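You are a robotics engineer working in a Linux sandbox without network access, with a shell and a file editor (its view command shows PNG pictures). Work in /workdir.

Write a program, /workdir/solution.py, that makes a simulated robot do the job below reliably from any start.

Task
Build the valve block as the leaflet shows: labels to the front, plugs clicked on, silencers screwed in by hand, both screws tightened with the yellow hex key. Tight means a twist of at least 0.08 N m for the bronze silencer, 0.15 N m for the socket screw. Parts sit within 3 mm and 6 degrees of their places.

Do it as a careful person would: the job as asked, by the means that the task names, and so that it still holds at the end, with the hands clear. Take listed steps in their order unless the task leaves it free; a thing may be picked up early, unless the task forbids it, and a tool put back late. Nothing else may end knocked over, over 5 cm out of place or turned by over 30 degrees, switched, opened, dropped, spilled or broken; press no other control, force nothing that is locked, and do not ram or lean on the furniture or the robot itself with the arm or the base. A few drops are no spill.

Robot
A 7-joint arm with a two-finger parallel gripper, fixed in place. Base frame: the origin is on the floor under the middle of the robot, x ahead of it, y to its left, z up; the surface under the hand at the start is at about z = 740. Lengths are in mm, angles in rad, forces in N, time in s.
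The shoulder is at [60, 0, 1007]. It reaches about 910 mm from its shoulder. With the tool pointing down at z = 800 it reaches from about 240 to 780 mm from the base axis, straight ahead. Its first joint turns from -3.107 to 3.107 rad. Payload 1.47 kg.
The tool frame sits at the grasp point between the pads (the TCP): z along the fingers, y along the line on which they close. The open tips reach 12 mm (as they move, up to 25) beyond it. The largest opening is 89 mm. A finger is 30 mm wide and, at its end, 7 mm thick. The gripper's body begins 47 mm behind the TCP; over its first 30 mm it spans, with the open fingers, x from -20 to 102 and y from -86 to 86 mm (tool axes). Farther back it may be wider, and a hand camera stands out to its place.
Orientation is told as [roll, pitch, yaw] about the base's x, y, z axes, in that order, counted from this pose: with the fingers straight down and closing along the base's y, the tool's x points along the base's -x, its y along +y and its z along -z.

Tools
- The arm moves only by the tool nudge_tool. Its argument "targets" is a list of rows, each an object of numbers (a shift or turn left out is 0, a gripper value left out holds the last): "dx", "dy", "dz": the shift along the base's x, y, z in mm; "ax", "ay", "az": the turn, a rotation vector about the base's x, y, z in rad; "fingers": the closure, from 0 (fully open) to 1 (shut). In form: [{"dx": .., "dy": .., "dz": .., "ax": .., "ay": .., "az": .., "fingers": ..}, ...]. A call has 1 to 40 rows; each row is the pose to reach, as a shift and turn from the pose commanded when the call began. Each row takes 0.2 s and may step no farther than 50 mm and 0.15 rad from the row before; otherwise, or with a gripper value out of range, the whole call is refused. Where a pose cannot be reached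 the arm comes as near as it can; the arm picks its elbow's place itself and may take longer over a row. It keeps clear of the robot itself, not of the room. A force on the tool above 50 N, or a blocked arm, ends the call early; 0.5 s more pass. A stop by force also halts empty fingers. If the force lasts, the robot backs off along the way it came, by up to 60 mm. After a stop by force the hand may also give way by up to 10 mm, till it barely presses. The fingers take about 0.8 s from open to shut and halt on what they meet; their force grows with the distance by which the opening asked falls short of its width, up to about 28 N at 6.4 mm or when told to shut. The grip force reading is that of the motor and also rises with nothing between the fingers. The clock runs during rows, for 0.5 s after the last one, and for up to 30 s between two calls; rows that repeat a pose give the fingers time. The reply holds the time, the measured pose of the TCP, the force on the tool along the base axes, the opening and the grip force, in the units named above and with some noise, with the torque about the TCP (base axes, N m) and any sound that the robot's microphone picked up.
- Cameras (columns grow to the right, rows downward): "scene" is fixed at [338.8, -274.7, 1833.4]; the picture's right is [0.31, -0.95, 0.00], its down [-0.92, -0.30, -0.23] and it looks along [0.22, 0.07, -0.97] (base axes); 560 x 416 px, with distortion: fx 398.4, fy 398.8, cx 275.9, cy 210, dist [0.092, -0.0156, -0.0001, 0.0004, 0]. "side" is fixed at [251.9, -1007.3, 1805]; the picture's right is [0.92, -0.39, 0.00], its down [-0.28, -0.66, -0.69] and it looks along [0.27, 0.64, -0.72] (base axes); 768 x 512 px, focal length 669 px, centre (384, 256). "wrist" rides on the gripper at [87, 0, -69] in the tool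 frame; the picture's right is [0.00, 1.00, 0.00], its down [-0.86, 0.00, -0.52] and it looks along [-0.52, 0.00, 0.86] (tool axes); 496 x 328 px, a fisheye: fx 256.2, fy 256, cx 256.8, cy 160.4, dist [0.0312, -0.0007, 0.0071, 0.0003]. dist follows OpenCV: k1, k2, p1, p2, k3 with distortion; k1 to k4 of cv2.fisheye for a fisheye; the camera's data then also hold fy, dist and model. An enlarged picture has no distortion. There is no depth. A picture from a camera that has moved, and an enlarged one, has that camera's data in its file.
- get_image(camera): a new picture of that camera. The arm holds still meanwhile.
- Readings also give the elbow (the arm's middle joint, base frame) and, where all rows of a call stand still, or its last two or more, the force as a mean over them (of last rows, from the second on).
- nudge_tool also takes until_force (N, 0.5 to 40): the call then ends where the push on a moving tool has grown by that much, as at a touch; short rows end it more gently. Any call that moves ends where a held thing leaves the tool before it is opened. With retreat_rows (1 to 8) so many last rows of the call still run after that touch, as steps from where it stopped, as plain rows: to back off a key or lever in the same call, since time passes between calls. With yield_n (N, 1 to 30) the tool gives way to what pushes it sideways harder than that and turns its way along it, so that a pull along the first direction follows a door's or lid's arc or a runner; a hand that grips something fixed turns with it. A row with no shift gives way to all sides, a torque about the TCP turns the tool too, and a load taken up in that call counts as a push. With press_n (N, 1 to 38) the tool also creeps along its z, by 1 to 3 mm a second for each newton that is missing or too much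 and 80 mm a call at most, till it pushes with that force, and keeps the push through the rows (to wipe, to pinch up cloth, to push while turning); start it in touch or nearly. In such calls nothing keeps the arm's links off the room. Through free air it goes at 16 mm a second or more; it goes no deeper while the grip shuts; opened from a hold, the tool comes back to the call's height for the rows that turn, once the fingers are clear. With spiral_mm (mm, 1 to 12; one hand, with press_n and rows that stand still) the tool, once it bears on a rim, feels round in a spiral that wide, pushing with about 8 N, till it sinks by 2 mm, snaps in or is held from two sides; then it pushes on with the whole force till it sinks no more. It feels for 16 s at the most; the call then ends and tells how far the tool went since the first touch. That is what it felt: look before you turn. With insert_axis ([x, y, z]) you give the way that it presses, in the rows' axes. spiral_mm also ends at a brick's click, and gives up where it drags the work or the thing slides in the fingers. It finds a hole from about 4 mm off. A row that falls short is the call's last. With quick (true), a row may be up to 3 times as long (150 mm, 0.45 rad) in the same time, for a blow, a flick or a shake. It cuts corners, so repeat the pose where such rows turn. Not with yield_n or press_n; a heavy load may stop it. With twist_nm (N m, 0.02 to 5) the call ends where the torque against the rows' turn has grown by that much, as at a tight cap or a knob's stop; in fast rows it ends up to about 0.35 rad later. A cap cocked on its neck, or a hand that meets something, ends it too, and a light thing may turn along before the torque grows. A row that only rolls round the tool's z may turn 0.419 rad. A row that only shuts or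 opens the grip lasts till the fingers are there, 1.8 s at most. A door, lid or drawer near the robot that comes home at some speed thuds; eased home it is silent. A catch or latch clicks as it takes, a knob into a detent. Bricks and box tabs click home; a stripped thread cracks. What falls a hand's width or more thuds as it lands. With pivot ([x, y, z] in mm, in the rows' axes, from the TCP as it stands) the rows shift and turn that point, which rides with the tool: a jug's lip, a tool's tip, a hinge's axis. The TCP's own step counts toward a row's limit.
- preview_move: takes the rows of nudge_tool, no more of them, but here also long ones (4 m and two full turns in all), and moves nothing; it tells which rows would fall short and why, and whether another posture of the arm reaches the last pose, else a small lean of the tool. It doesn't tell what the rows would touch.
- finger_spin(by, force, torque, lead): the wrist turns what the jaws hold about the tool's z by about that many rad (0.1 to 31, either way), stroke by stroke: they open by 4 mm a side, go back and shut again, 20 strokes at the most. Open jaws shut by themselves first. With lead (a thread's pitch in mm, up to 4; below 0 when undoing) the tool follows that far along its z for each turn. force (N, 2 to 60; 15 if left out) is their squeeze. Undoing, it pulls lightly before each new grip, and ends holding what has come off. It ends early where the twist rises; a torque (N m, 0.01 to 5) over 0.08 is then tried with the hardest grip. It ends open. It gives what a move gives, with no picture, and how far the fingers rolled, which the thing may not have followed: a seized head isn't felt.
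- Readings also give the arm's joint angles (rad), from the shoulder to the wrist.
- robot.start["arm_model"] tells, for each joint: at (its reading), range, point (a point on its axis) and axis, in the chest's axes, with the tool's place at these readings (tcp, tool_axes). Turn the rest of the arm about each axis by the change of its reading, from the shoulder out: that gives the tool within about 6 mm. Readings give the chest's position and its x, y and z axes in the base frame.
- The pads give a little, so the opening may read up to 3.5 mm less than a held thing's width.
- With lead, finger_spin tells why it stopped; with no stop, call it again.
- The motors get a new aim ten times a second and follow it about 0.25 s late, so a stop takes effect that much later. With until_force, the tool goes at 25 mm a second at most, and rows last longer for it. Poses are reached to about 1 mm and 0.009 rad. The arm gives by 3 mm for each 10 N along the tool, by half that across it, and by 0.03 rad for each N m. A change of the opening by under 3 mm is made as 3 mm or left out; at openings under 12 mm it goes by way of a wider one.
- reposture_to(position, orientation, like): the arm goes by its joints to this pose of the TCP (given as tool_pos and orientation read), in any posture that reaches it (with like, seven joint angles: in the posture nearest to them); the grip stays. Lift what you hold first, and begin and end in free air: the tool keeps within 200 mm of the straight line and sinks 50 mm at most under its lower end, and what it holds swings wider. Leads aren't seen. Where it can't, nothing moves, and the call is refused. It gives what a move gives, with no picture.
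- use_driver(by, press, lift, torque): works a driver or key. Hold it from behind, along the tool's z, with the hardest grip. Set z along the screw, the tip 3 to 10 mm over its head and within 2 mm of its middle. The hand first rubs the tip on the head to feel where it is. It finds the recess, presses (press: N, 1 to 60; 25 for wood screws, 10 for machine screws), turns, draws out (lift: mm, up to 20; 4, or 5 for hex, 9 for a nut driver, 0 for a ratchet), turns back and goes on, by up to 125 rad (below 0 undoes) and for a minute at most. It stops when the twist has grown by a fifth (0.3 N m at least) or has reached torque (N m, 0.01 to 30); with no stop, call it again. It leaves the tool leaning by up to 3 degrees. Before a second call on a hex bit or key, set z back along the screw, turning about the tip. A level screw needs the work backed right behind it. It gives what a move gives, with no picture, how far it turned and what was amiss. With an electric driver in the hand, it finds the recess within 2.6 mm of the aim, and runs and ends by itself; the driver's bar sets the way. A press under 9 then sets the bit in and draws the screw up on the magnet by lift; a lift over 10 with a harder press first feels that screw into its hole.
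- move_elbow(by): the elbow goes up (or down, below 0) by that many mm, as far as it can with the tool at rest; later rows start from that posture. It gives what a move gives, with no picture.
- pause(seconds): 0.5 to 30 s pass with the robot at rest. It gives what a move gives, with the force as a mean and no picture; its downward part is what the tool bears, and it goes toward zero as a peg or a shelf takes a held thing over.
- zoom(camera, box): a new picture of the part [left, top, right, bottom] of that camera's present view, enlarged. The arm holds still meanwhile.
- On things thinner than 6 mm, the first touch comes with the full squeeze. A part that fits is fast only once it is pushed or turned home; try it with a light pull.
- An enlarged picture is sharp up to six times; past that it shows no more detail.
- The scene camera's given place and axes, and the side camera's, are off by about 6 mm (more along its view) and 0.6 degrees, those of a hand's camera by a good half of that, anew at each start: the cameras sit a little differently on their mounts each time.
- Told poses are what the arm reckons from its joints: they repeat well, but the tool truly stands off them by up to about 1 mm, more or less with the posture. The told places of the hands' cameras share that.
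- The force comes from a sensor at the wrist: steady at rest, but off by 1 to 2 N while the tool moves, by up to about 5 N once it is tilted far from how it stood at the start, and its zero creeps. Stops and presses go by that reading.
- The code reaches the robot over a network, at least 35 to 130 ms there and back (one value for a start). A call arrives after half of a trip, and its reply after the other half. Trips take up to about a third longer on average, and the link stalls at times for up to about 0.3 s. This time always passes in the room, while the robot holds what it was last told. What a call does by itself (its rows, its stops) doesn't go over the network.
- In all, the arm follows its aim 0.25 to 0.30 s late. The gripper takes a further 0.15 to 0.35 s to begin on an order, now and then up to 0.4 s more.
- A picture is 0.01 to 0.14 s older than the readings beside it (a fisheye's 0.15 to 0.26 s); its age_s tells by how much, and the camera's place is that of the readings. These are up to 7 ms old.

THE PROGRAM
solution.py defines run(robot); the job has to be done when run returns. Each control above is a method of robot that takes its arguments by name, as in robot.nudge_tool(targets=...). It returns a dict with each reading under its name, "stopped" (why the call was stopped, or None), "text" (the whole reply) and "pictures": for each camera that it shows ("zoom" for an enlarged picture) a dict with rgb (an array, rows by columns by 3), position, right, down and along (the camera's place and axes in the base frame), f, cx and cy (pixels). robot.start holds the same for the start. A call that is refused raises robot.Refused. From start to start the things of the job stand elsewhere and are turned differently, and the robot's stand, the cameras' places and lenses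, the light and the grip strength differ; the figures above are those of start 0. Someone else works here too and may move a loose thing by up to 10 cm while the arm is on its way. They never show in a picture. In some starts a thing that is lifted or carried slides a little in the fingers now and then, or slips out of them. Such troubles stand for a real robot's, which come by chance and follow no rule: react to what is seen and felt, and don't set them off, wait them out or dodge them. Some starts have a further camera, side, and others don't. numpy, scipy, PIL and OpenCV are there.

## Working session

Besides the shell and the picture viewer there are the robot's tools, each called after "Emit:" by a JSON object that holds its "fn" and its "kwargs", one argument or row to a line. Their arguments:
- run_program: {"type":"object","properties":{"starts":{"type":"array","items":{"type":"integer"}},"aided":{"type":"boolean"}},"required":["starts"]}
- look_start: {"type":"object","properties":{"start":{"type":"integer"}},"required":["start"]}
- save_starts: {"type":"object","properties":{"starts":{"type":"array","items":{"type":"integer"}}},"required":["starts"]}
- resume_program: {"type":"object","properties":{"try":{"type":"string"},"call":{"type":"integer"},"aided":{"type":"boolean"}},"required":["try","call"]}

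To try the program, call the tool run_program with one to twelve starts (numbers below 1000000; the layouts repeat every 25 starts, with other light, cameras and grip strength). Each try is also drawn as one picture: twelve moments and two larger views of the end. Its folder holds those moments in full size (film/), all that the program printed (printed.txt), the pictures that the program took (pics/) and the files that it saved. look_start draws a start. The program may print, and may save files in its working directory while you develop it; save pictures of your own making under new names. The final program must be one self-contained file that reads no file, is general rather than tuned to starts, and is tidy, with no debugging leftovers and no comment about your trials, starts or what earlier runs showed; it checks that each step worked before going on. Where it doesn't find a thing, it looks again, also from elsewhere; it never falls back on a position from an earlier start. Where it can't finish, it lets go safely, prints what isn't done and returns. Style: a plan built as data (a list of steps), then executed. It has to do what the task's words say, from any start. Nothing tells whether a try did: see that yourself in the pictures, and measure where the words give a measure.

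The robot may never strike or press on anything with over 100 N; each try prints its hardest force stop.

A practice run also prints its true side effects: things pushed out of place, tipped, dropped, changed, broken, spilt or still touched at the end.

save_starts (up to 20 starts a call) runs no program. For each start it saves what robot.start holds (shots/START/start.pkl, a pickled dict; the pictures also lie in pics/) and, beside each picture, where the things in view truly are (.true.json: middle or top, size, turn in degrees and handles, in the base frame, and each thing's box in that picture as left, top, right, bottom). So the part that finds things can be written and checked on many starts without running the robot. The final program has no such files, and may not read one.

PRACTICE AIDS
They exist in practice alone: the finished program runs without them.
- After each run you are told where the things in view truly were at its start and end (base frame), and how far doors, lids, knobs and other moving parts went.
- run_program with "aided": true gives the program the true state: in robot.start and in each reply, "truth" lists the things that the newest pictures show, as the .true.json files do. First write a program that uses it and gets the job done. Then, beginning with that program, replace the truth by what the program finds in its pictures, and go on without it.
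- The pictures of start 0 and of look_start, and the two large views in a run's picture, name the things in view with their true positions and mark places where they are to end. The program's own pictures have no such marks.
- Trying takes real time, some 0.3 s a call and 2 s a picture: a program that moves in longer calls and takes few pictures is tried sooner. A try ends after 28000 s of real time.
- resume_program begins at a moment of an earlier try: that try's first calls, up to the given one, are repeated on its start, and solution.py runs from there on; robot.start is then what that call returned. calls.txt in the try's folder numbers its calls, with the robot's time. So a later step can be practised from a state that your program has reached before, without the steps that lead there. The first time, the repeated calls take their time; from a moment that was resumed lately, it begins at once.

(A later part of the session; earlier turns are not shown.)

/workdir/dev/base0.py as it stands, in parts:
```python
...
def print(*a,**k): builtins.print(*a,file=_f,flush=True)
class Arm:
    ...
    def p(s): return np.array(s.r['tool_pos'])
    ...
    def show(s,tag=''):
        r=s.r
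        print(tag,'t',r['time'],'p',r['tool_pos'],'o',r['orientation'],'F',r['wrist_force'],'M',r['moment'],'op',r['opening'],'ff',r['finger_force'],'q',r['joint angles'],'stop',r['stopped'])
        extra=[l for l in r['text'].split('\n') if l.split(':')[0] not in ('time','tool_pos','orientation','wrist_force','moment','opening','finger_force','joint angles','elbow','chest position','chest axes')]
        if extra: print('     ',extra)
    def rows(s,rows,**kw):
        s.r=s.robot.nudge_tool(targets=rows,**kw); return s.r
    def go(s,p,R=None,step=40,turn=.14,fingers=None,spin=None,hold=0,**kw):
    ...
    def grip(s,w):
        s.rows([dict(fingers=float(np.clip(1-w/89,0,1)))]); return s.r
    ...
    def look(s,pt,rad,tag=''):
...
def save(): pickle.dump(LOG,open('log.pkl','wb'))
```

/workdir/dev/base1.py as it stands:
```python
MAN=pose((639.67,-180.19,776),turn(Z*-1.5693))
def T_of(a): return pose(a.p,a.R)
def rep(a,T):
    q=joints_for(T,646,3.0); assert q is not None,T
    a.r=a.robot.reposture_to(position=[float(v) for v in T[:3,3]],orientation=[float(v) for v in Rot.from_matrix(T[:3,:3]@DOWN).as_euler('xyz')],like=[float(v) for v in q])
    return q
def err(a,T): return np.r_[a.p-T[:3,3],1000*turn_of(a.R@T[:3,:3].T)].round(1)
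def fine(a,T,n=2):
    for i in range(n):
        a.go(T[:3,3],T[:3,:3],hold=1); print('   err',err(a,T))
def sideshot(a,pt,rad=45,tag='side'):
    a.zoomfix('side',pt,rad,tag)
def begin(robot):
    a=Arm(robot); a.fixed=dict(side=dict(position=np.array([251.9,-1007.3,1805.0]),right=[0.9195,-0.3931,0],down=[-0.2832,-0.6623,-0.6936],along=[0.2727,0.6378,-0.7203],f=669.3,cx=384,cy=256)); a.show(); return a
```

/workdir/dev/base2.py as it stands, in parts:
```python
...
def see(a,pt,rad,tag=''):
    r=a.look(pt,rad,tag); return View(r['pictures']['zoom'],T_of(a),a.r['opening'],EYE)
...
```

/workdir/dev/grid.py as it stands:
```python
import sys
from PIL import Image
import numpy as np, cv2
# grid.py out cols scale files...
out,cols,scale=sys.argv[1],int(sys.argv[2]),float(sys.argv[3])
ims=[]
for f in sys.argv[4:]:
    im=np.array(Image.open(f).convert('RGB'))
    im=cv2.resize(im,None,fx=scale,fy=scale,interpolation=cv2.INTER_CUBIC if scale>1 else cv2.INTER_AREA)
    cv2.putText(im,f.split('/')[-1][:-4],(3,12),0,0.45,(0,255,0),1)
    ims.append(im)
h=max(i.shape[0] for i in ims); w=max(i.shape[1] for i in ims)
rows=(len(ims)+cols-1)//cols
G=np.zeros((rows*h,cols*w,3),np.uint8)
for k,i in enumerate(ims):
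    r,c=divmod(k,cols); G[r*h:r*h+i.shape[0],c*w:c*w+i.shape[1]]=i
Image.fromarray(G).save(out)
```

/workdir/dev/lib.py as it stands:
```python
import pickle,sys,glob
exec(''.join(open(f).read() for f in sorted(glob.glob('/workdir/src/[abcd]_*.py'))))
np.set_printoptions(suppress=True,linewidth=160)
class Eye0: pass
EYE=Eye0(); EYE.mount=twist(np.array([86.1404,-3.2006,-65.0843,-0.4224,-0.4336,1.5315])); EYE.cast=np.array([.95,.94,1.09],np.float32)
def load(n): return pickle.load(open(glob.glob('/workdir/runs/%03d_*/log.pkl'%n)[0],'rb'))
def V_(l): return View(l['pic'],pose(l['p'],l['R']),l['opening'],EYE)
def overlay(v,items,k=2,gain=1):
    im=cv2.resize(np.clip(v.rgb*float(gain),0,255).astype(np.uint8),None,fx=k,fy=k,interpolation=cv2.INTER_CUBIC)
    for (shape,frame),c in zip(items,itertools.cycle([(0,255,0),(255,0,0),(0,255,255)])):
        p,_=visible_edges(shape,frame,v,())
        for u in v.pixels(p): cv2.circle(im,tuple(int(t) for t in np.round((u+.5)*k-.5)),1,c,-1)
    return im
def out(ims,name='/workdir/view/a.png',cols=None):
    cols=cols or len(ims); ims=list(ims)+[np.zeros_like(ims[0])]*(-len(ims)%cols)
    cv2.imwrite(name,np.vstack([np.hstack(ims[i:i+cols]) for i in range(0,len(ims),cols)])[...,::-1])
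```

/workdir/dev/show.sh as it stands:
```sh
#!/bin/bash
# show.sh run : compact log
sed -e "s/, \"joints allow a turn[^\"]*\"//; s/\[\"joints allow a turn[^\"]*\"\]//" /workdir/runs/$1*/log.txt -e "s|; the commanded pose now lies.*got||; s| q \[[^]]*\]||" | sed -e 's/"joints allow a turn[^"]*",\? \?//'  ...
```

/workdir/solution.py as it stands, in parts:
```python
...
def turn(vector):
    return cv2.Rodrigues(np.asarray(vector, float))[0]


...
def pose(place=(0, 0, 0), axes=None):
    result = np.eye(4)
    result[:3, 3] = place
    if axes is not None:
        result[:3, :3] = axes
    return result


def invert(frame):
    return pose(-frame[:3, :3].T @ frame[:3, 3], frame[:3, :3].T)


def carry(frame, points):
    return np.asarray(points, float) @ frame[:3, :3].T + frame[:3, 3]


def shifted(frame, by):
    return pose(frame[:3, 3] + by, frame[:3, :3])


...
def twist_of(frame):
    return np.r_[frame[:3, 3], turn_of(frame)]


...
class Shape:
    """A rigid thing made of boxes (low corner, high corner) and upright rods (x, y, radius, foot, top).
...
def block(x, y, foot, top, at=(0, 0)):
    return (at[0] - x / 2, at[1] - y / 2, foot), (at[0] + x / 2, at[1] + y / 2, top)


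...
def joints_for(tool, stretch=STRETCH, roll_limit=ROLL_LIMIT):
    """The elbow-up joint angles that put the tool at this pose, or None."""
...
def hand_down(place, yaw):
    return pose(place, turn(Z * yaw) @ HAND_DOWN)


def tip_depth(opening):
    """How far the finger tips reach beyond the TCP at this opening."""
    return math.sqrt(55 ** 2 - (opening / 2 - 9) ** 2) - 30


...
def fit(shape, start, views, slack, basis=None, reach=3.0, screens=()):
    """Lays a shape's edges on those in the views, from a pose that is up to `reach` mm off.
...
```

View /workdir/view/a.png

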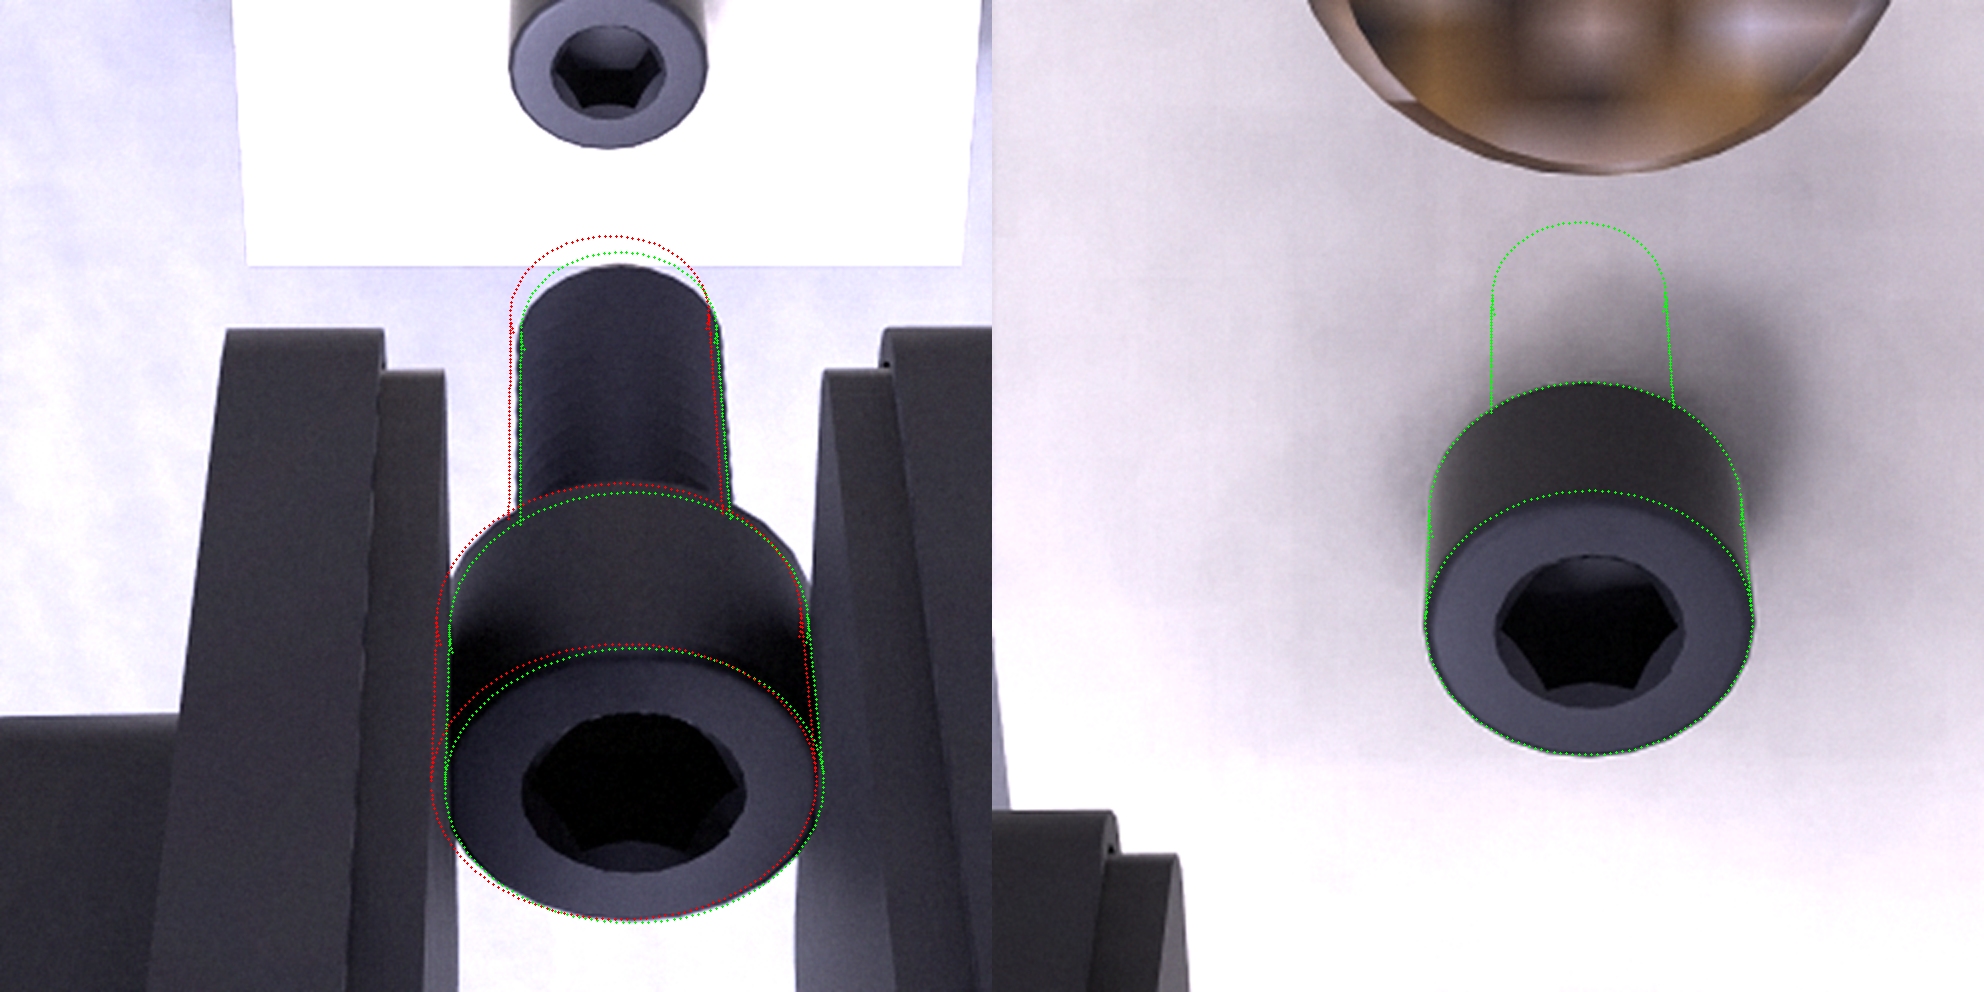

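```bash
cd /workdir
python - <<'E'
import json,glob,math
for s in range(25):
    T={}
    for f in glob.glob(f'/workdir/shots/{s}/pics/*.true.json'):
        for t in json.load(open(f))['things']: T[t['name']]=t
    k=T.get('t-handle hex key') or T.get('key holder')
    if k:
        x,y,_=k['centre']; az=math.degrees(math.atan2(y,x-60))
        print(s,k['centre'],k['size'],k['yaw'],'r',round(math.hypot(x-60,y)),'rel',round((k['yaw']-az+90)%180-90), (T.get('key holder') or {}).get('yaw'))
E
cat > dev/e9.py <<'E'
def run(robot):
    a=begin(robot); np.set_printoptions(suppress=True)
    S=np.array([628,-258.,830.5])
    a.go(a.p+[0,0,20]); a.grip(24)
    HEAD=Shape([],[(0,0,6.45,0.1,7.8)])
    v=see(a,S+[0,0,4],12); V,s=fit(HEAD,pose(S),[v],[2,2,.05,.002,.002,.001]); print(V[:3,3],s)
    a.go(V[:3,3]+[0,0,26],hold=1); a.show()
    for i in range(7):
        a.r=robot.finger_spin(by=6.28,force=15,torque=0.04,lead=1.25); a.show('spin')
        v=see(a,a.p-[0,0,22],14); W,s=fit(HEAD,pose((*V[:2,3],a.p[2]-26)),[v],[.05,.05,3,.002,.002,.001]); print(W[:3,3],s)
        if a.r['stopped'] or 'rose' in a.r['text']: break
    a.go(a.p+[0,0,40]); a.look(carry(MAN,(78,-12,54)),14,'in'); a.show()
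    save()
E
cat src/[abcd]_*.py dev/base0.py dev/base1.py dev/base2.py dev/e9.py > solution.py
```

```text
3 [735.0, -366.0, 801.0] [76.0, 16.0, 106.0] -108.0 r 768 rel -80 -108.0
5 [702.0, -379.0, 801.0] [76.0, 16.0, 106.0] -90.0 r 746 rel -59 None
10 [625.0, -403.0, 801.0] [76.0, 16.0, 106.0] -126.0 r 694 rel 89 -126.0
11 [748.0, -351.0, 801.0] [76.0, 16.0, 106.0] -100.0 r 772 rel -73 None
12 [731.0, -215.0, 801.0] [76.0, 16.0, 106.0] -58.0 r 705 rel -40 -58.0
15 [702.0, -488.0, 801.0] [76.0, 16.0, 106.0] -103.0 r 806 rel -66 None
16 [647.0, -392.0, 801.0] [76.0, 16.0, 106.0] -97.0 r 706 rel -63 -97.0
19 [711.0, -347.0, 801.0] [76.0, 16.0, 106.0] -80.0 r 738 rel -52 -80.0
20 [669.0, -358.0, 801.0] [76.0, 16.0, 106.0] -81.0 r 706 rel -51 -81.0
24 [758.0, -266.0, 801.0] [76.0, 16.0, 106.0] -122.0 r 747 rel 79 None
```

Emit:
{"fn": "resume_program", "kwargs": {
  "try": "013_start0",
  "call": 191
}}

```text
start 0: the program ran to its end; ended at 474 s after 18 calls; force stops 0; side effects: none; picture: runs/014_start0/film.png
truly, at the start (base frame, mm): air valve middle [752.0, 191.0, 760.0], turned -117.0 degrees; air valve middle [770.0, 118.0, 760.0], turned -109.0 degrees; air valve middle [658.0, 73.0, 760.0], turned -76.0 degrees; blanking block middle [676.0, 314.0, 757.0], turned 173.0 degrees; clamp bar middle [390.0, -218.0, 747.0], turned 39.0 degrees; indicator plug middle [536.0, 89.0, 749.0], turned 167.0 degrees; indicator plug middle [698.0, 125.0, 753.0], turned -64.0 degrees; indicator plug middle [645.0, 10.0, 753.0], turned -99.0 degrees; bronze silencer middle [554.0, -422.0, 778.0], turned -101.0 degrees; socket screw middle [538.0, -505.0, 761.0], turned -101.0 degrees; bronze silencer middle [546.0, -463.0, 778.0], turned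 -101.0 degrees; socket screw middle [531.0, -546.0, 761.0], turned -101.0 degrees
truly, at the end (base frame, mm): air valve middle [752.0, 191.0, 760.0], turned -117.0 degrees; air valve middle [770.0, 118.0, 760.0], turned -109.0 degrees; air valve middle [641.0, -131.0, 796.0], turned -89.0 degrees; blanking block middle [676.0, 314.0, 757.0], turned 173.0 degrees; clamp bar middle [628.0, -179.0, 817.0], turned -90.0 degrees; indicator plug middle [536.0, 89.0, 749.0], turned 167.0 degrees; indicator plug middle [698.0, 125.0, 753.0], turned -64.0 degrees; indicator plug middle [655.0, -131.0, 823.0], turned 91.0 degrees; bronze silencer middle [554.0, -422.0, 778.0], turned -101.0 degrees; socket screw middle [628.0, -258.0, 819.0], turned -30.0 degrees; bronze silencer middle [546.0, -463.0, 778.0], turned -101.0 degrees; socket screw middle [531.0, -546.0, 761.0], turned -101.0 degrees; t-handle hex key middle [711.0, -446.0, 801.0], turned -59.0 degrees; key holder middle [711.0, -446.0, 766.0], turned -59.0 degrees; leaflet middle [899.0, -251.0, 873.0], turned -87.0 degrees; parts holder middle [542.0, -484.0, 753.0], turned -101.0 degrees
```

```bash
cd /workdir && dev/show.sh 014; ls runs/014_start0/pics | grep png; tail -4 runs/014_start0/calls.txt
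```

```text
 t 303.6 p [627.7, -256.4, 862.5] o [-0.003, 0.007, -1.575] F [-0.5, 0.1, 1.0] M [-0.01, -0.05, 0.0] op 0.0 ff 22.0 stop stopped in row 7: the force on the tool changed by as much as was asked
      ["stopped in row 7: the force on the tool changed by as much as was asked"]
[ 627.7331762  -258.41032684  830.5179577 ] 0.9828904
 t 307.3 p [627.8, -258.6, 856.8] o [-0.002, 0.007, -1.575] F [0.1, -0.2, 0.5] M [0.02, 0.01, 0.0] op 24.0 ff 0.0 stop None
spin t 326.8 p [627.8, -258.4, 856.2] o [0.005, -0.009, 1.566] F [0.2, 0.1, 0.5] M [-0.02, 0.04, 0.0] op 21.2 ff 0.0 stop None
      ['mean force: [-0.05, 0.07, 0.45]', 'fingers rolled: 6.283', 'strokes: 3']
[ 627.69808545 -258.42052406  829.97977496] 0.98275214
spin t 354.4 p [627.8, -258.2, 854.8] o [0.004, 0.0, 1.568] F [-0.4, -0.1, 0.5] M [0.01, -0.06, 0.01] op 20.0 ff 0.0 stop None
      ['mean force: [-0.21, 0.21, 0.52]', 'fingers rolled: 6.283', 'strokes: 4']
[ 627.70907289 -258.41999554  828.68306368] 0.9725468
spin t 382.5 p [627.8, -258.0, 854.1] o [0.002, 0.003, 1.566] F [0.0, 0.0, 0.5] M [0.01, 0.0, 0.01] op 20.0 ff 0.0 stop None
      ['mean force: [-0.27, -0.16, 0.5]', 'fingers rolled: 6.283', 'strokes: 4']
[ 627.74669934 -258.41879833  827.74697765] 0.9867399
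spin t 409.9 p [627.5, -257.7, 852.6] o [0.007, -0.002, 1.571] F [-0.4, -0.1, 0.3] M [0.02, -0.07, 0.0] op 20.0 ff 0.0 stop None
      ['mean force: [-0.18, -0.1, 0.41]', 'fingers rolled: 6.283', 'strokes: 4']
[ 627.58749342 -258.42010844  826.1756087 ] 0.9934576
spin t 437.6 p [627.6, -258.1, 852.4] o [0.005, -0.01, 1.569] F [-0.3, 0.0, 0.6] M [0.01, -0.04, 0.0] op 20.0 ff 0.0 stop None
      ['mean force: [-0.26, -0.02, 0.45]', 'fingers rolled: 6.283', 'strokes: 4']
[ 627.55805328 -258.42052741  824.97574609] 0.98967856
spin t 472.6 p [627.9, -257.9, 851.2] o [0.009, -0.009, 2.105] F [0.0, 0.1, 0.8] M [-0.01, 0.0, 0.0] op 20.8 ff 0.0 stop the twist at the wrist rose to the torque asked for
      ['mean force: [-0.18, 0.01, 0.65]', 'fingers rolled: 5.48', 'strokes: 5', 'stopped: the twist at the wrist rose to the torque asked for']
[ 627.86124237 -258.32767475  823.85070989] 0.9497327
 t 474.3 p [627.6, -257.2, 889.6] o [0.009, -0.01, 2.105] F [-0.2, -0.1, 0.5] M [0.02, -0.03, 0.0] op 20.8 ff 0.1 stop None
224_zoom.png
228_zoom.png
231_zoom.png
234_zoom.png
237_zoom.png
240_zoom.png
243_zoom.png
245_zoom.png
206 472.6 s finger_spin
207 472.7 s zoom
208 474.3 s nudge_tool
209 474.4 s zoom
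```

```bash
cd /workdir
cat > dev/e10.py <<'E'
KEY=Shape([block(75.6,15.6,90.2,105.8)],[(0,0,3.2,0,90)])
HANDLE=Shape([block(75.6,15.6,90.2,105.8)],[(0,0,3.2,46,90)])
def run(robot):
    a=begin(robot); np.set_printoptions(suppress=True)
    a.go(a.p+[0,0,120])
    K=pose((711,-446,748),turn(Z*math.radians(-59)))
    views=[]
    for p,yaw in (((640,-400,930),-1.0),((640,-440,900),1.57),((660,-360,900),-1.9)):
        rep(a,hand_down(p,yaw+math.pi if yaw==-1.0 else yaw)); a.rows([dict(dz=0.)]); views.append(see(a,carry(K,(0,0,80)),60,'key'))
    K,s=fit(HANDLE,K,views,[2,2,1,.05,.05,.05]); print(twist_of(K),s)
    def G(th): return K@pose((0,0,98))@pose(axes=turn(Y*-th))@hand_down((0,0,tip_depth(16)-12),math.pi)
    for th in np.radians(np.arange(0,50,2)):
        if joints_for(G(th),640) is not None and joints_for(shifted(G(th),(0,0,70)),640) is not None: break
    print('tilt',th); g=G(th)
    rep(a,shifted(g,(0,0,60))); a.grip(36); a.show(); print(err(a,g))
    see(a,carry(K,(0,0,80)),70,'above'); sideshot(a,carry(K,(0,0,80)),120)
    a.rows([dict(dz=float(-z)) for z in range(5,61,5)]+[dict(dz=-60.)],until_force=4); a.show(); print(err(a,g))
    a.grip(0); a.show('gripped'); H=invert(T_of(a))@K
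    a.rows([dict(dz=float(z)) for z in range(5,71,5)]); a.show('lifted')
    v=see(a,carry(T_of(a)@H,(0,0,70)),70,'held'); W,s=fit(KEY,T_of(a)@H,[v],[2,.5,1,.003,.03,.003],basis=T_of(a)@pose((0,0,15)))
    print('in hand',twist_of(invert(T_of(a))@W@invert(H)).round(3),s); H=invert(T_of(a))@W; print('H',twist_of(H).tolist())
    sideshot(a,carry(W,(0,0,50)),90)
    save()
E
cat src/[abcd]_*.py dev/base0.py dev/base1.py dev/base2.py dev/e10.py > solution.py
```

```text
(no output)
```

Emit:
{"fn": "resume_program", "kwargs": {
  "try": "014_start0",
  "call": 205
}}

```text
start 0: the program crashed; ended at 439 s after 1 calls; force stops 0; side effects: none; picture: runs/015_start0/film.png
truly, at the start (base frame, mm): air valve middle [752.0, 191.0, 760.0], turned -117.0 degrees; air valve middle [770.0, 118.0, 760.0], turned -109.0 degrees; air valve middle [658.0, 73.0, 760.0], turned -76.0 degrees; blanking block middle [676.0, 314.0, 757.0], turned 173.0 degrees; clamp bar middle [390.0, -218.0, 747.0], turned 39.0 degrees; indicator plug middle [536.0, 89.0, 749.0], turned 167.0 degrees; indicator plug middle [698.0, 125.0, 753.0], turned -64.0 degrees; indicator plug middle [645.0, 10.0, 753.0], turned -99.0 degrees; bronze silencer middle [554.0, -422.0, 778.0], turned -101.0 degrees; socket screw middle [538.0, -505.0, 761.0], turned -101.0 degrees; bronze silencer middle [546.0, -463.0, 778.0], turned -101.0 degrees; socket screw middle [531.0, -546.0, 761.0], turned -101.0 degrees
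truly, at the end (base frame, mm): air valve middle [752.0, 191.0, 760.0], turned -117.0 degrees; air valve middle [770.0, 118.0, 760.0], turned -109.0 degrees; air valve middle [641.0, -131.0, 796.0], turned -89.0 degrees; blanking block middle [676.0, 314.0, 757.0], turned 173.0 degrees; clamp bar middle [628.0, -179.0, 817.0], turned -90.0 degrees; indicator plug middle [536.0, 89.0, 749.0], turned 167.0 degrees; indicator plug middle [698.0, 125.0, 753.0], turned -64.0 degrees; indicator plug middle [655.0, -131.0, 823.0], turned 91.0 degrees; bronze silencer middle [554.0, -422.0, 778.0], turned -101.0 degrees; socket screw middle [628.0, -258.0, 820.0], turned -93.0 degrees; bronze silencer middle [546.0, -463.0, 778.0], turned -101.0 degrees; socket screw middle [531.0, -546.0, 761.0], turned -101.0 degrees; t-handle hex key middle [711.0, -446.0, 801.0], turned -59.0 degrees; key holder middle [711.0, -446.0, 766.0], turned -59.0 degrees; leaflet middle [899.0, -251.0, 873.0], turned -87.0 degrees; parts holder middle [542.0, -484.0, 753.0], turned -101.0 degrees
Traceback (most recent call last):
  File "solution.py", line 510, in run
    rep(a,hand_down(p,yaw+math.pi if yaw==-1.0 else yaw)); a.rows([dict(dz=0.)]); views.append(see(a,carry(K,(0,0,80)),60,'key'))
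    ~~~^^^^^^^^^^^^^^^^^^^^^^^^^^^^^^^^^^^^^^^^^^^^^^^^^^
  File "solution.py", line 459, in rep
    q=joints_for(T,646,3.0); assert q is not None,T
                                    ^^^^^^^^^^^^^
AssertionError: [[   0.54030231   -0.84147098    0.          640.        ]
 [  -0.84147098   -0.54030231    0.         -400.        ]
 [   0.            0.           -1.          930.        ]
 [   0.            0.            0.            1.        ]]
```

```bash
cd /workdir && dev/show.sh 015; tail -2 runs/015_start0/calls.txt; python dev/grid.py view/a.png 4 0.8 runs/015_start0/pics/*zoom.png
```

```text
 t 437.7 p [627.8, -258.1, 852.5] o [0.005, -0.011, 1.569] F [-0.3, 0.1, 0.7] M [-0.01, -0.05, 0.0] op 20.0 ff 0.0 stop None
      ['7.22 times; it has an f, cx and cy of its own']
205 437.7 s zoom
206 438.9 s nudge_tool
```

View /workdir/view/a.png

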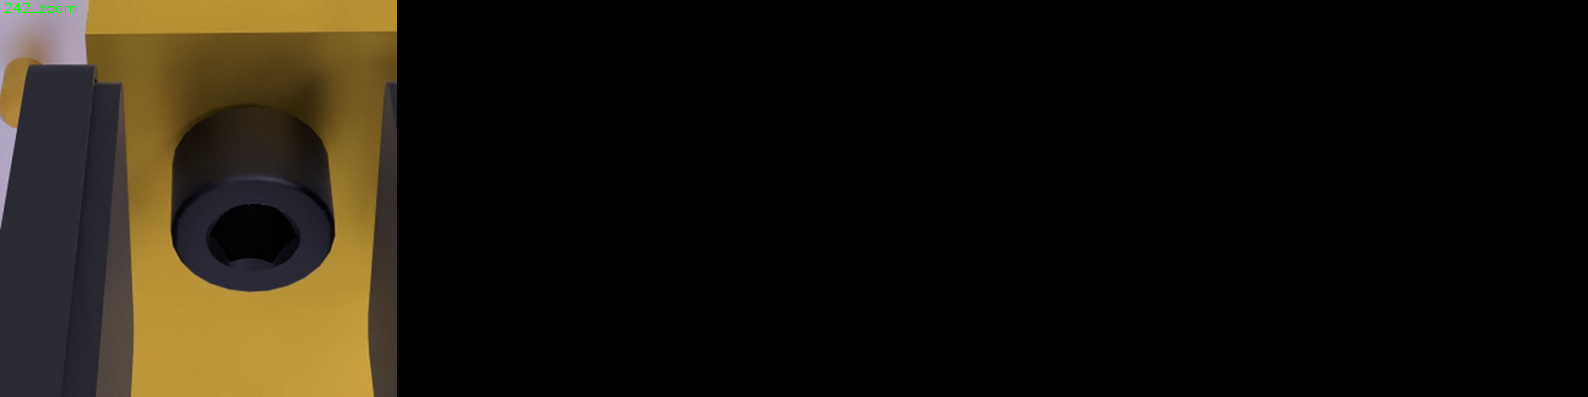

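```bash
cd /workdir && python - <<'E'
exec(open('/workdir/dev/lib.py').read())
K=pose((711,-446,748),turn(Z*math.radians(-59)))
def aim(pt,az,el,d,roll):
    # camera at distance d from pt
    res=[]
    for yaw in np.radians(np.arange(0,360,15)):
        for tilt in (0,.2,.4,.6):
            R=turn(np.array([math.sin(-.6),-math.cos(-.6),0])*tilt)@hand_down((0,0,0),yaw)[:3,:3]
            C=pose(axes=R)@EYE.mount
            p=pt-C[:3,2]*d-C[:3,3]
            T=pose(p,R)
            if joints_for(T,640) is not None: res.append((round(yaw,2),tilt,p.round()))
    return res
for r in aim(carry(K,(0,0,80)),0,0,230,0): print(r)
E
```

```text
(np.float64(0.0), 0.2, array([ 657., -427.,  951.]))
(np.float64(0.0), 0.4, array([ 637., -413.,  937.]))
(np.float64(0.26), 0.2, array([ 656., -435.,  952.]))
(np.float64(0.26), 0.4, array([ 637., -422.,  939.]))
(np.float64(0.52), 0.4, array([ 639., -430.,  942.]))
(np.float64(0.79), 0.4, array([ 642., -438.,  945.]))
(np.float64(0.79), 0.6, array([ 624., -425.,  930.]))
(np.float64(1.05), 0.4, array([ 648., -444.,  948.]))
(np.float64(1.05), 0.6, array([ 629., -431.,  935.]))
(np.float64(1.31), 0.4, array([ 655., -448.,  952.]))
(np.float64(1.31), 0.6, array([ 635., -434.,  940.]))
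(np.float64(1.57), 0.4, array([ 663., -450.,  955.]))
(np.float64(1.57), 0.6, array([ 643., -436.,  945.]))
(np.float64(1.83), 0.4, array([ 671., -450.,  958.]))
(np.float64(1.83), 0.6, array([ 650., -435.,  949.]))
(np.float64(2.09), 0.4, array([ 679., -447.,  960.]))
(np.float64(2.09), 0.6, array([ 658., -433.,  952.]))
(np.float64(2.36), 0.4, array([ 687., -443.,  961.]))
(np.float64(2.36), 0.6, array([ 665., -428.,  954.]))
(np.float64(2.62), 0.4, array([ 693., -437.,  962.]))
(np.float64(2.62), 0.6, array([ 671., -422.,  955.]))
(np.float64(2.88), 0.4, array([ 697., -429.,  962.]))
(np.float64(2.88), 0.6, array([ 676., -414.,  955.]))
(np.float64(3.14), 0.4, array([ 700., -421.,  961.]))
(np.float64(3.14), 0.6, array([ 679., -406.,  954.]))
(np.float64(3.4), 0.4, array([ 701., -412.,  959.]))
(np.float64(3.4), 0.6, array([ 679., -398.,  951.]))
(np.float64(3.67), 0.4, array([ 699., -404.,  956.]))
(np.float64(3.67), 0.6, array([ 678., -390.,  947.]))
(np.float64(3.93), 0.4, array([ 695., -397.,  953.]))
(np.float64(3.93), 0.6, array([ 675., -383.,  943.]))
(np.float64(4.19), 0.4, array([ 690., -391.,  950.]))
(np.float64(4.19), 0.6, array([ 670., -378.,  938.]))
(np.float64(4.45), 0.4, array([ 683., -387.,  947.]))
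(np.float64(4.45), 0.6, array([ 664., -374.,  933.]))
(np.float64(4.71), 0.4, array([ 675., -384.,  943.]))
(np.float64(4.71), 0.6, array([ 657., -372.,  928.]))
(np.float64(4.97), 0.4, array([ 666., -385.,  941.]))
(np.float64(5.24), 0.2, array([ 678., -400.,  951.]))
(np.float64(5.24), 0.4, array([ 658., -387.,  938.]))
(np.float64(6.02), 0.2, array([ 659., -418.,  950.]))
(np.float64(6.02), 0.4, array([ 640., -405.,  936.]))
```

```bash
cd /workdir && python - <<'E'
s=open('dev/e10.py').read()
a=s.index("    for p,yaw in (("); b=s.index("    K,s=fit(HANDLE")
s=s[:a]+"""    for p,yaw in (((663,-450,955),1.57),((675,-384,943),4.71)):
        rep(a,pose(p,turn(np.array([math.sin(-.6),-math.cos(-.6),0])*.4)@hand_down((0,0,0),yaw)[:3,:3])); a.rows([dict(dz=0.)]); views.append(see(a,carry(K,(0,0,80)),60,'key'))
"""+s[b:]
open('dev/e10.py','w').write(s)
E
cat src/[abcd]_*.py dev/base0.py dev/base1.py dev/base2.py dev/e10.py > solution.py
```

```text
(no output)
```

Emit:
{"fn": "resume_program", "kwargs": {
  "try": "014_start0",
  "call": 205
}}

```text
start 0: the program ran to its end; ended at 460 s after 16 calls; force stops 0; side effects: vb key is still touched; picture: runs/016_start0/film.png
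truly, at the start (base frame, mm): air valve middle [752.0, 191.0, 760.0], turned -117.0 degrees; air valve middle [770.0, 118.0, 760.0], turned -109.0 degrees; air valve middle [658.0, 73.0, 760.0], turned -76.0 degrees; blanking block middle [676.0, 314.0, 757.0], turned 173.0 degrees; clamp bar middle [390.0, -218.0, 747.0], turned 39.0 degrees; indicator plug middle [536.0, 89.0, 749.0], turned 167.0 degrees; indicator plug middle [698.0, 125.0, 753.0], turned -64.0 degrees; indicator plug middle [645.0, 10.0, 753.0], turned -99.0 degrees; bronze silencer middle [554.0, -422.0, 778.0], turned -101.0 degrees; socket screw middle [538.0, -505.0, 761.0], turned -101.0 degrees; bronze silencer middle [546.0, -463.0, 778.0], turned -101.0 degrees; socket screw middle [531.0, -546.0, 761.0], turned -101.0 degrees
truly, at the end (base frame, mm): air valve middle [752.0, 191.0, 760.0], turned -117.0 degrees; air valve middle [770.0, 118.0, 760.0], turned -109.0 degrees; air valve middle [641.0, -131.0, 796.0], turned -89.0 degrees; blanking block middle [676.0, 314.0, 757.0], turned 173.0 degrees; clamp bar middle [628.0, -179.0, 817.0], turned -90.0 degrees; indicator plug middle [536.0, 89.0, 749.0], turned 167.0 degrees; indicator plug middle [698.0, 125.0, 753.0], turned -64.0 degrees; indicator plug middle [655.0, -131.0, 823.0], turned 91.0 degrees; bronze silencer middle [554.0, -422.0, 778.0], turned -101.0 degrees; socket screw middle [628.0, -258.0, 820.0], turned -93.0 degrees; bronze silencer middle [546.0, -463.0, 778.0], turned -101.0 degrees; socket screw middle [531.0, -546.0, 761.0], turned -101.0 degrees; t-handle hex key middle [711.0, -446.0, 871.0], turned -60.0 degrees; key holder middle [711.0, -446.0, 766.0], turned -59.0 degrees; parts holder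 middle [542.0, -484.0, 753.0], turned -101.0 degrees; leaflet middle [899.0, -251.0, 873.0], turned -87.0 degrees
```

```bash
cd /workdir && dev/show.sh 016; tail -2 runs/016_start0/calls.txt; python dev/grid.py view/a.png 3 0.8 $(ls runs/016_start0/pics/*zoom.png | tail -6)
```

```text
 t 437.7 p [627.7, -258.1, 852.6] o [0.005, -0.01, 1.569] F [-0.3, 0.1, 0.7] M [-0.01, -0.05, 0.0] op 20.0 ff 0.0 stop None
      ['7.22 times; it has an f, cx and cy of its own']
[ 708.09230471 -446.44351522  747.34961497   -0.01585331    0.02606922
   -1.04636851] 0.44064698
tilt 0.4537856055185257
 t 451.2 p [708.3, -441.6, 917.1] o [0.028, 0.442, 2.107] F [-0.1, 0.1, 0.4] M [0.01, 0.0, 0.01] op 36.0 ff 0.1 stop None
      ['mean force: [-0.18, 0.12, 0.5]']
[-0.1 -0.2 60.  -1.9 -1.4 -0.2]
 t 454.6 p [708.4, -441.5, 856.9] o [0.028, 0.442, 2.107] F [-0.4, 0.0, 0.5] M [0.03, -0.03, 0.02] op 36.0 ff 0.1 stop None
[-0.  -0.1 -0.2 -1.9 -1.4 -0.2]
gripped t 456.1 p [708.5, -441.5, 857.1] o [0.028, 0.442, 2.107] F [-0.1, 0.2, 0.7] M [0.02, -0.02, 0.01] op 16.0 ff 28.2 stop None
      ['mean force: [-0.1, 0.06, 0.72]']
lifted t 459.4 p [708.4, -441.7, 927.5] o [0.028, 0.442, 2.107] F [-0.1, 0.1, 0.0] M [0.03, 0.0, 0.0] op 16.0 ff 27.9 stop None
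in hand [-0.283  0.092  1.936  0.001 -0.041 -0.002] 0.7741287
H [-47.65114595021146, 0.11657680667860859, 101.06206654813406, -3.0446091410865983, 0.004366779903026635, -0.772358222225996]
220 459.5 s zoom
221 459.6 s zoom
```

View /workdir/view/a.png

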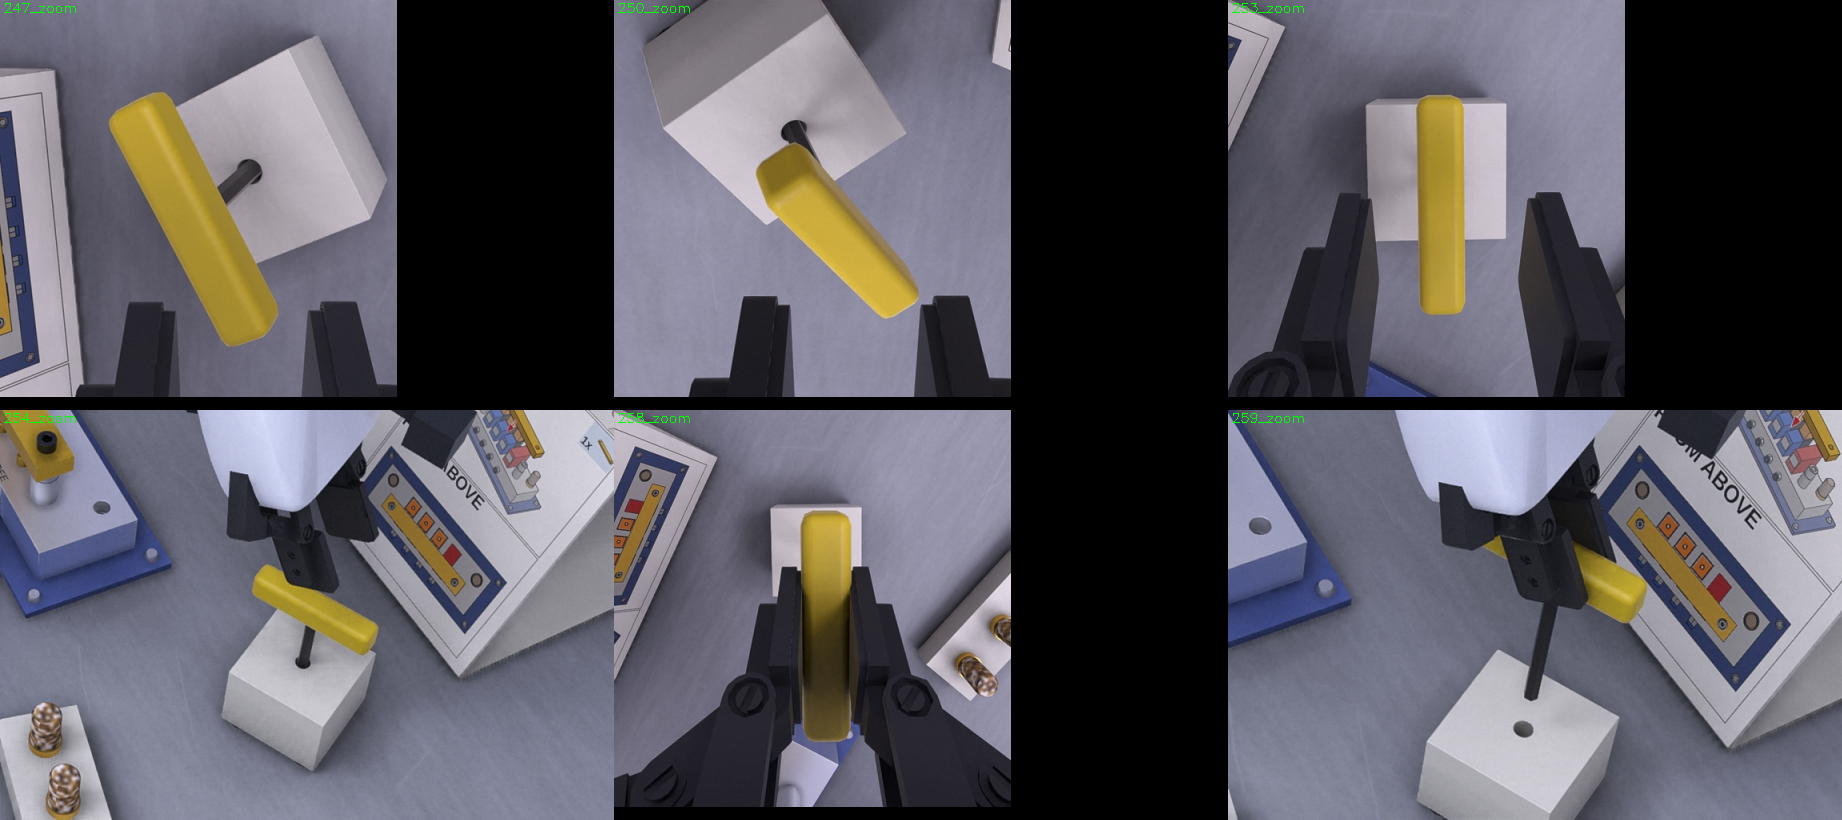

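```bash
cd /workdir && cat dev/dims.py; cat dev/q4.py; python - <<'E'
exec(open('/workdir/dev/lib.py').read())
for n in (4,5,11,12,16):
    L=load(n); print(n,[(i,l['tag'],round(l['pic']['f'])) for i,l in enumerate(L)])
E
```

```text
exec(open('/workdir/dev/vis0.py').read())
def fitdims(V,build,D,T0,fixed=(),sp=1.0371,rngs=(14,12,9,7,5,4,3,3,2,2),shared=(.3,.3,.3,.002,.002,.002),flat=True):
    names=[n for n in D if n not in fixed]; nd=len(names); nv=len(V); D=dict(D)
    T=T0.copy(); E=np.zeros((nv,6))
    for it,rng in enumerate(rngs):
        sh=build(D); Js=[];rs=[]
        for k,v in enumerate(V):
            Tk=T@twist(E[k]); ok,P,W=visible(sh,Tk,v,sp); eye=carry(invert(Tk),v.cam[:3,3])
            u,n,g=measure(v,carry(Tk,P),W@Tk[:3,:3].T,rng); ok&=g>0
            f=lambda PP,TT:((v.proj(carry(TT,PP[ok]))-u[ok])*n[ok]).sum(1)
            r=f(P,Tk); J=np.zeros((len(r),nd+6+6*nv))
            for j in range(6):
                e=np.zeros(6); e[j]=1e-4; J[:,nd+j]=J[:,nd+6+6*k+j]=(f(P,Tk@twist(e))-r)/1e-4
            for j,nm in enumerate(names):
                d=dict(D); d[nm]+=1e-5; P2=build(d).edges(eye,sp)[0]
                if len(P2)==len(P): J[:,j]=(f(P2,Tk)-r)/1e-5
            w=np.minimum(g[ok],12)/12/(1+(r/(rng*0.3))**2)/4
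            Js.append(J*np.sqrt(w)[:,None]); rs.append(r*np.sqrt(w))
        J=np.vstack(Js); r=np.concatenate(rs)
        pr=np.r_[np.full(nd,1e3 if it<2 else 1.5),[.3,.3,.3,30,30,30],np.tile(1/np.array(shared),nv)]
        b=J.T@r+pr**2*np.r_[np.zeros(nd+6),E.ravel()]
        dx=-np.linalg.solve(J.T@J+np.diag(pr**2),b)
        for j,nm in enumerate(names): D[nm]+=dx[j]
        T=T@twist(dx[nd:nd+6]); E+=dx[nd+6:].reshape(-1,6)
    print({k:round(float(x),2) for k,x in D.items()}); print('  pose',T[:3,3],np.degrees(heading(T[:3,0])).round(1),T[:3,2])
    return [draw(v,[(build(D),T@twist(E[k]))],1) for k,v in enumerate(V)]
src=open('/workdir/dev/q3.py').read()
exec(src[:src.index('# sample counts')])
D,Ts=pickle.load(open('dev/q3.pkl','rb'))
D.update(ph=6,bh=30,by=70,bx=240)
def handeye(idx,tolds,verbose=True):
    def res(x):
        C=twist(x[:6]); M=T0@twist(x[6:]); out=[]
        for i in idx:
            seen=invert(V[i].cam)@Ts[i]
            e=invert(M)@tolds[i]@C@seen
            c=carry(invert(M),tolds[i][:3,3]+tolds[i][:3,2]*170)
            out.append(np.r_[(carry(e,c)-c)/0.3,turn_of(e)/0.003])
        return np.r_[np.concatenate(out),x[:3]/4,x[3:6]/0.006,(x[8]+0)/1,x[9:11]/0.002]
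    s=least_squares(res,np.zeros(12))
    if verbose: print('C',s.x[:6],'M',s.x[6:]); print((s.fun[:6*len(idx)].reshape(-1,6)*[.3,.3,.3,3,3,3]).round(2))
    return twist(s.x[:6]),T0@twist(s.x[6:])
told=[v.told for v in V]
C,M=handeye([0,1,2,3,7,8,9,10],told,False)
for v in V: v.cam=v.told@C
Ts=[M.copy() for v in V]
loop=src[src.index('for it,rng'):src.index("print({k:round")].replace('[12,12,9,7,5,4,3,3,2,2,2]','[6,5,4,3,3,2,2,2,2]').replace("    print(it,len(r),np.sqrt((r**2).mean()))\n","")
exec(loop)
print({k:round(float(x),2) for k,x in D.items()})
C,M=handeye(range(12),told)
C2,M2=handeye(range(12),[pose(l['p'],l['R'])@MOUNT for l in L])
pickle.dump((D,C,M),open('dev/q4.pkl','wb'))
4 [(0, 'man-90', 283), (1, 'man-135', 285), (2, 'man180', 282), (3, 'man135', 285), (4, 'man90', 285), (5, 'man45', 284), (6, 'cl90', 598), (7, 'cl180', 599), (8, 'cl180', 596), (9, 'cl180', 598), (10, 'cl-90', 599), (11, 'cl-90', 600), (12, 'f89', 256), (13, 'fz89', 522), (14, 'f70', 256), (15, 'fz70', 522), (16, 'f50', 256), (17, 'fz50', 522), (18, 'f30', 256), (19, 'fz30', 522), (20, 'f20', 256), (21, 'fz20', 522), (22, 'f10', 256), (23, 'fz10', 522), (24, 'f0', 256), (25, 'fz0', 522)]
5 [(0, 'valve', 958), (1, 'valve', 956), (2, 'valve', 994), (3, 'plug', 1844), (4, 'plug', 1850), (5, 'plugl', 1850), (6, 'plugl', 1850), (7, 'block', 914), (8, 'block', 920), (9, 'bar', 476), (10, 'barend', 1166), (11, 'holder', 494), (12, 'sil', 996), (13, 'screw', 1072), (14, 'key', 900), (15, 'key', 900)]
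11 [(0, '', 401), (1, '', 792), (2, '', 211), (3, 'held', 546), (4, '', 403), (5, '', 1645), (6, '', 208), (7, 'held', 1208), (8, 'down', 934)]
12 [(0, '', 403), (1, '', 793), (2, '', 211), (3, 'held', 546), (4, '', 401), (5, '', 1642), (6, '', 209), (7, '', 364), (8, '', 1645), (9, '', 240), (10, 'held', 1208), (11, 'down', 924), (12, '', 405), (13, '', 188), (14, '', 116), (15, 'held', 116), (16, 'bar', 116), (17, 'bar', 116), (18, 'side', 2880)]
16 [(0, 'key', 928), (1, 'key', 920), (2, 'above', 609), (3, 'side', 2538), (4, 'held', 414), (5, 'side', 3327)]
```

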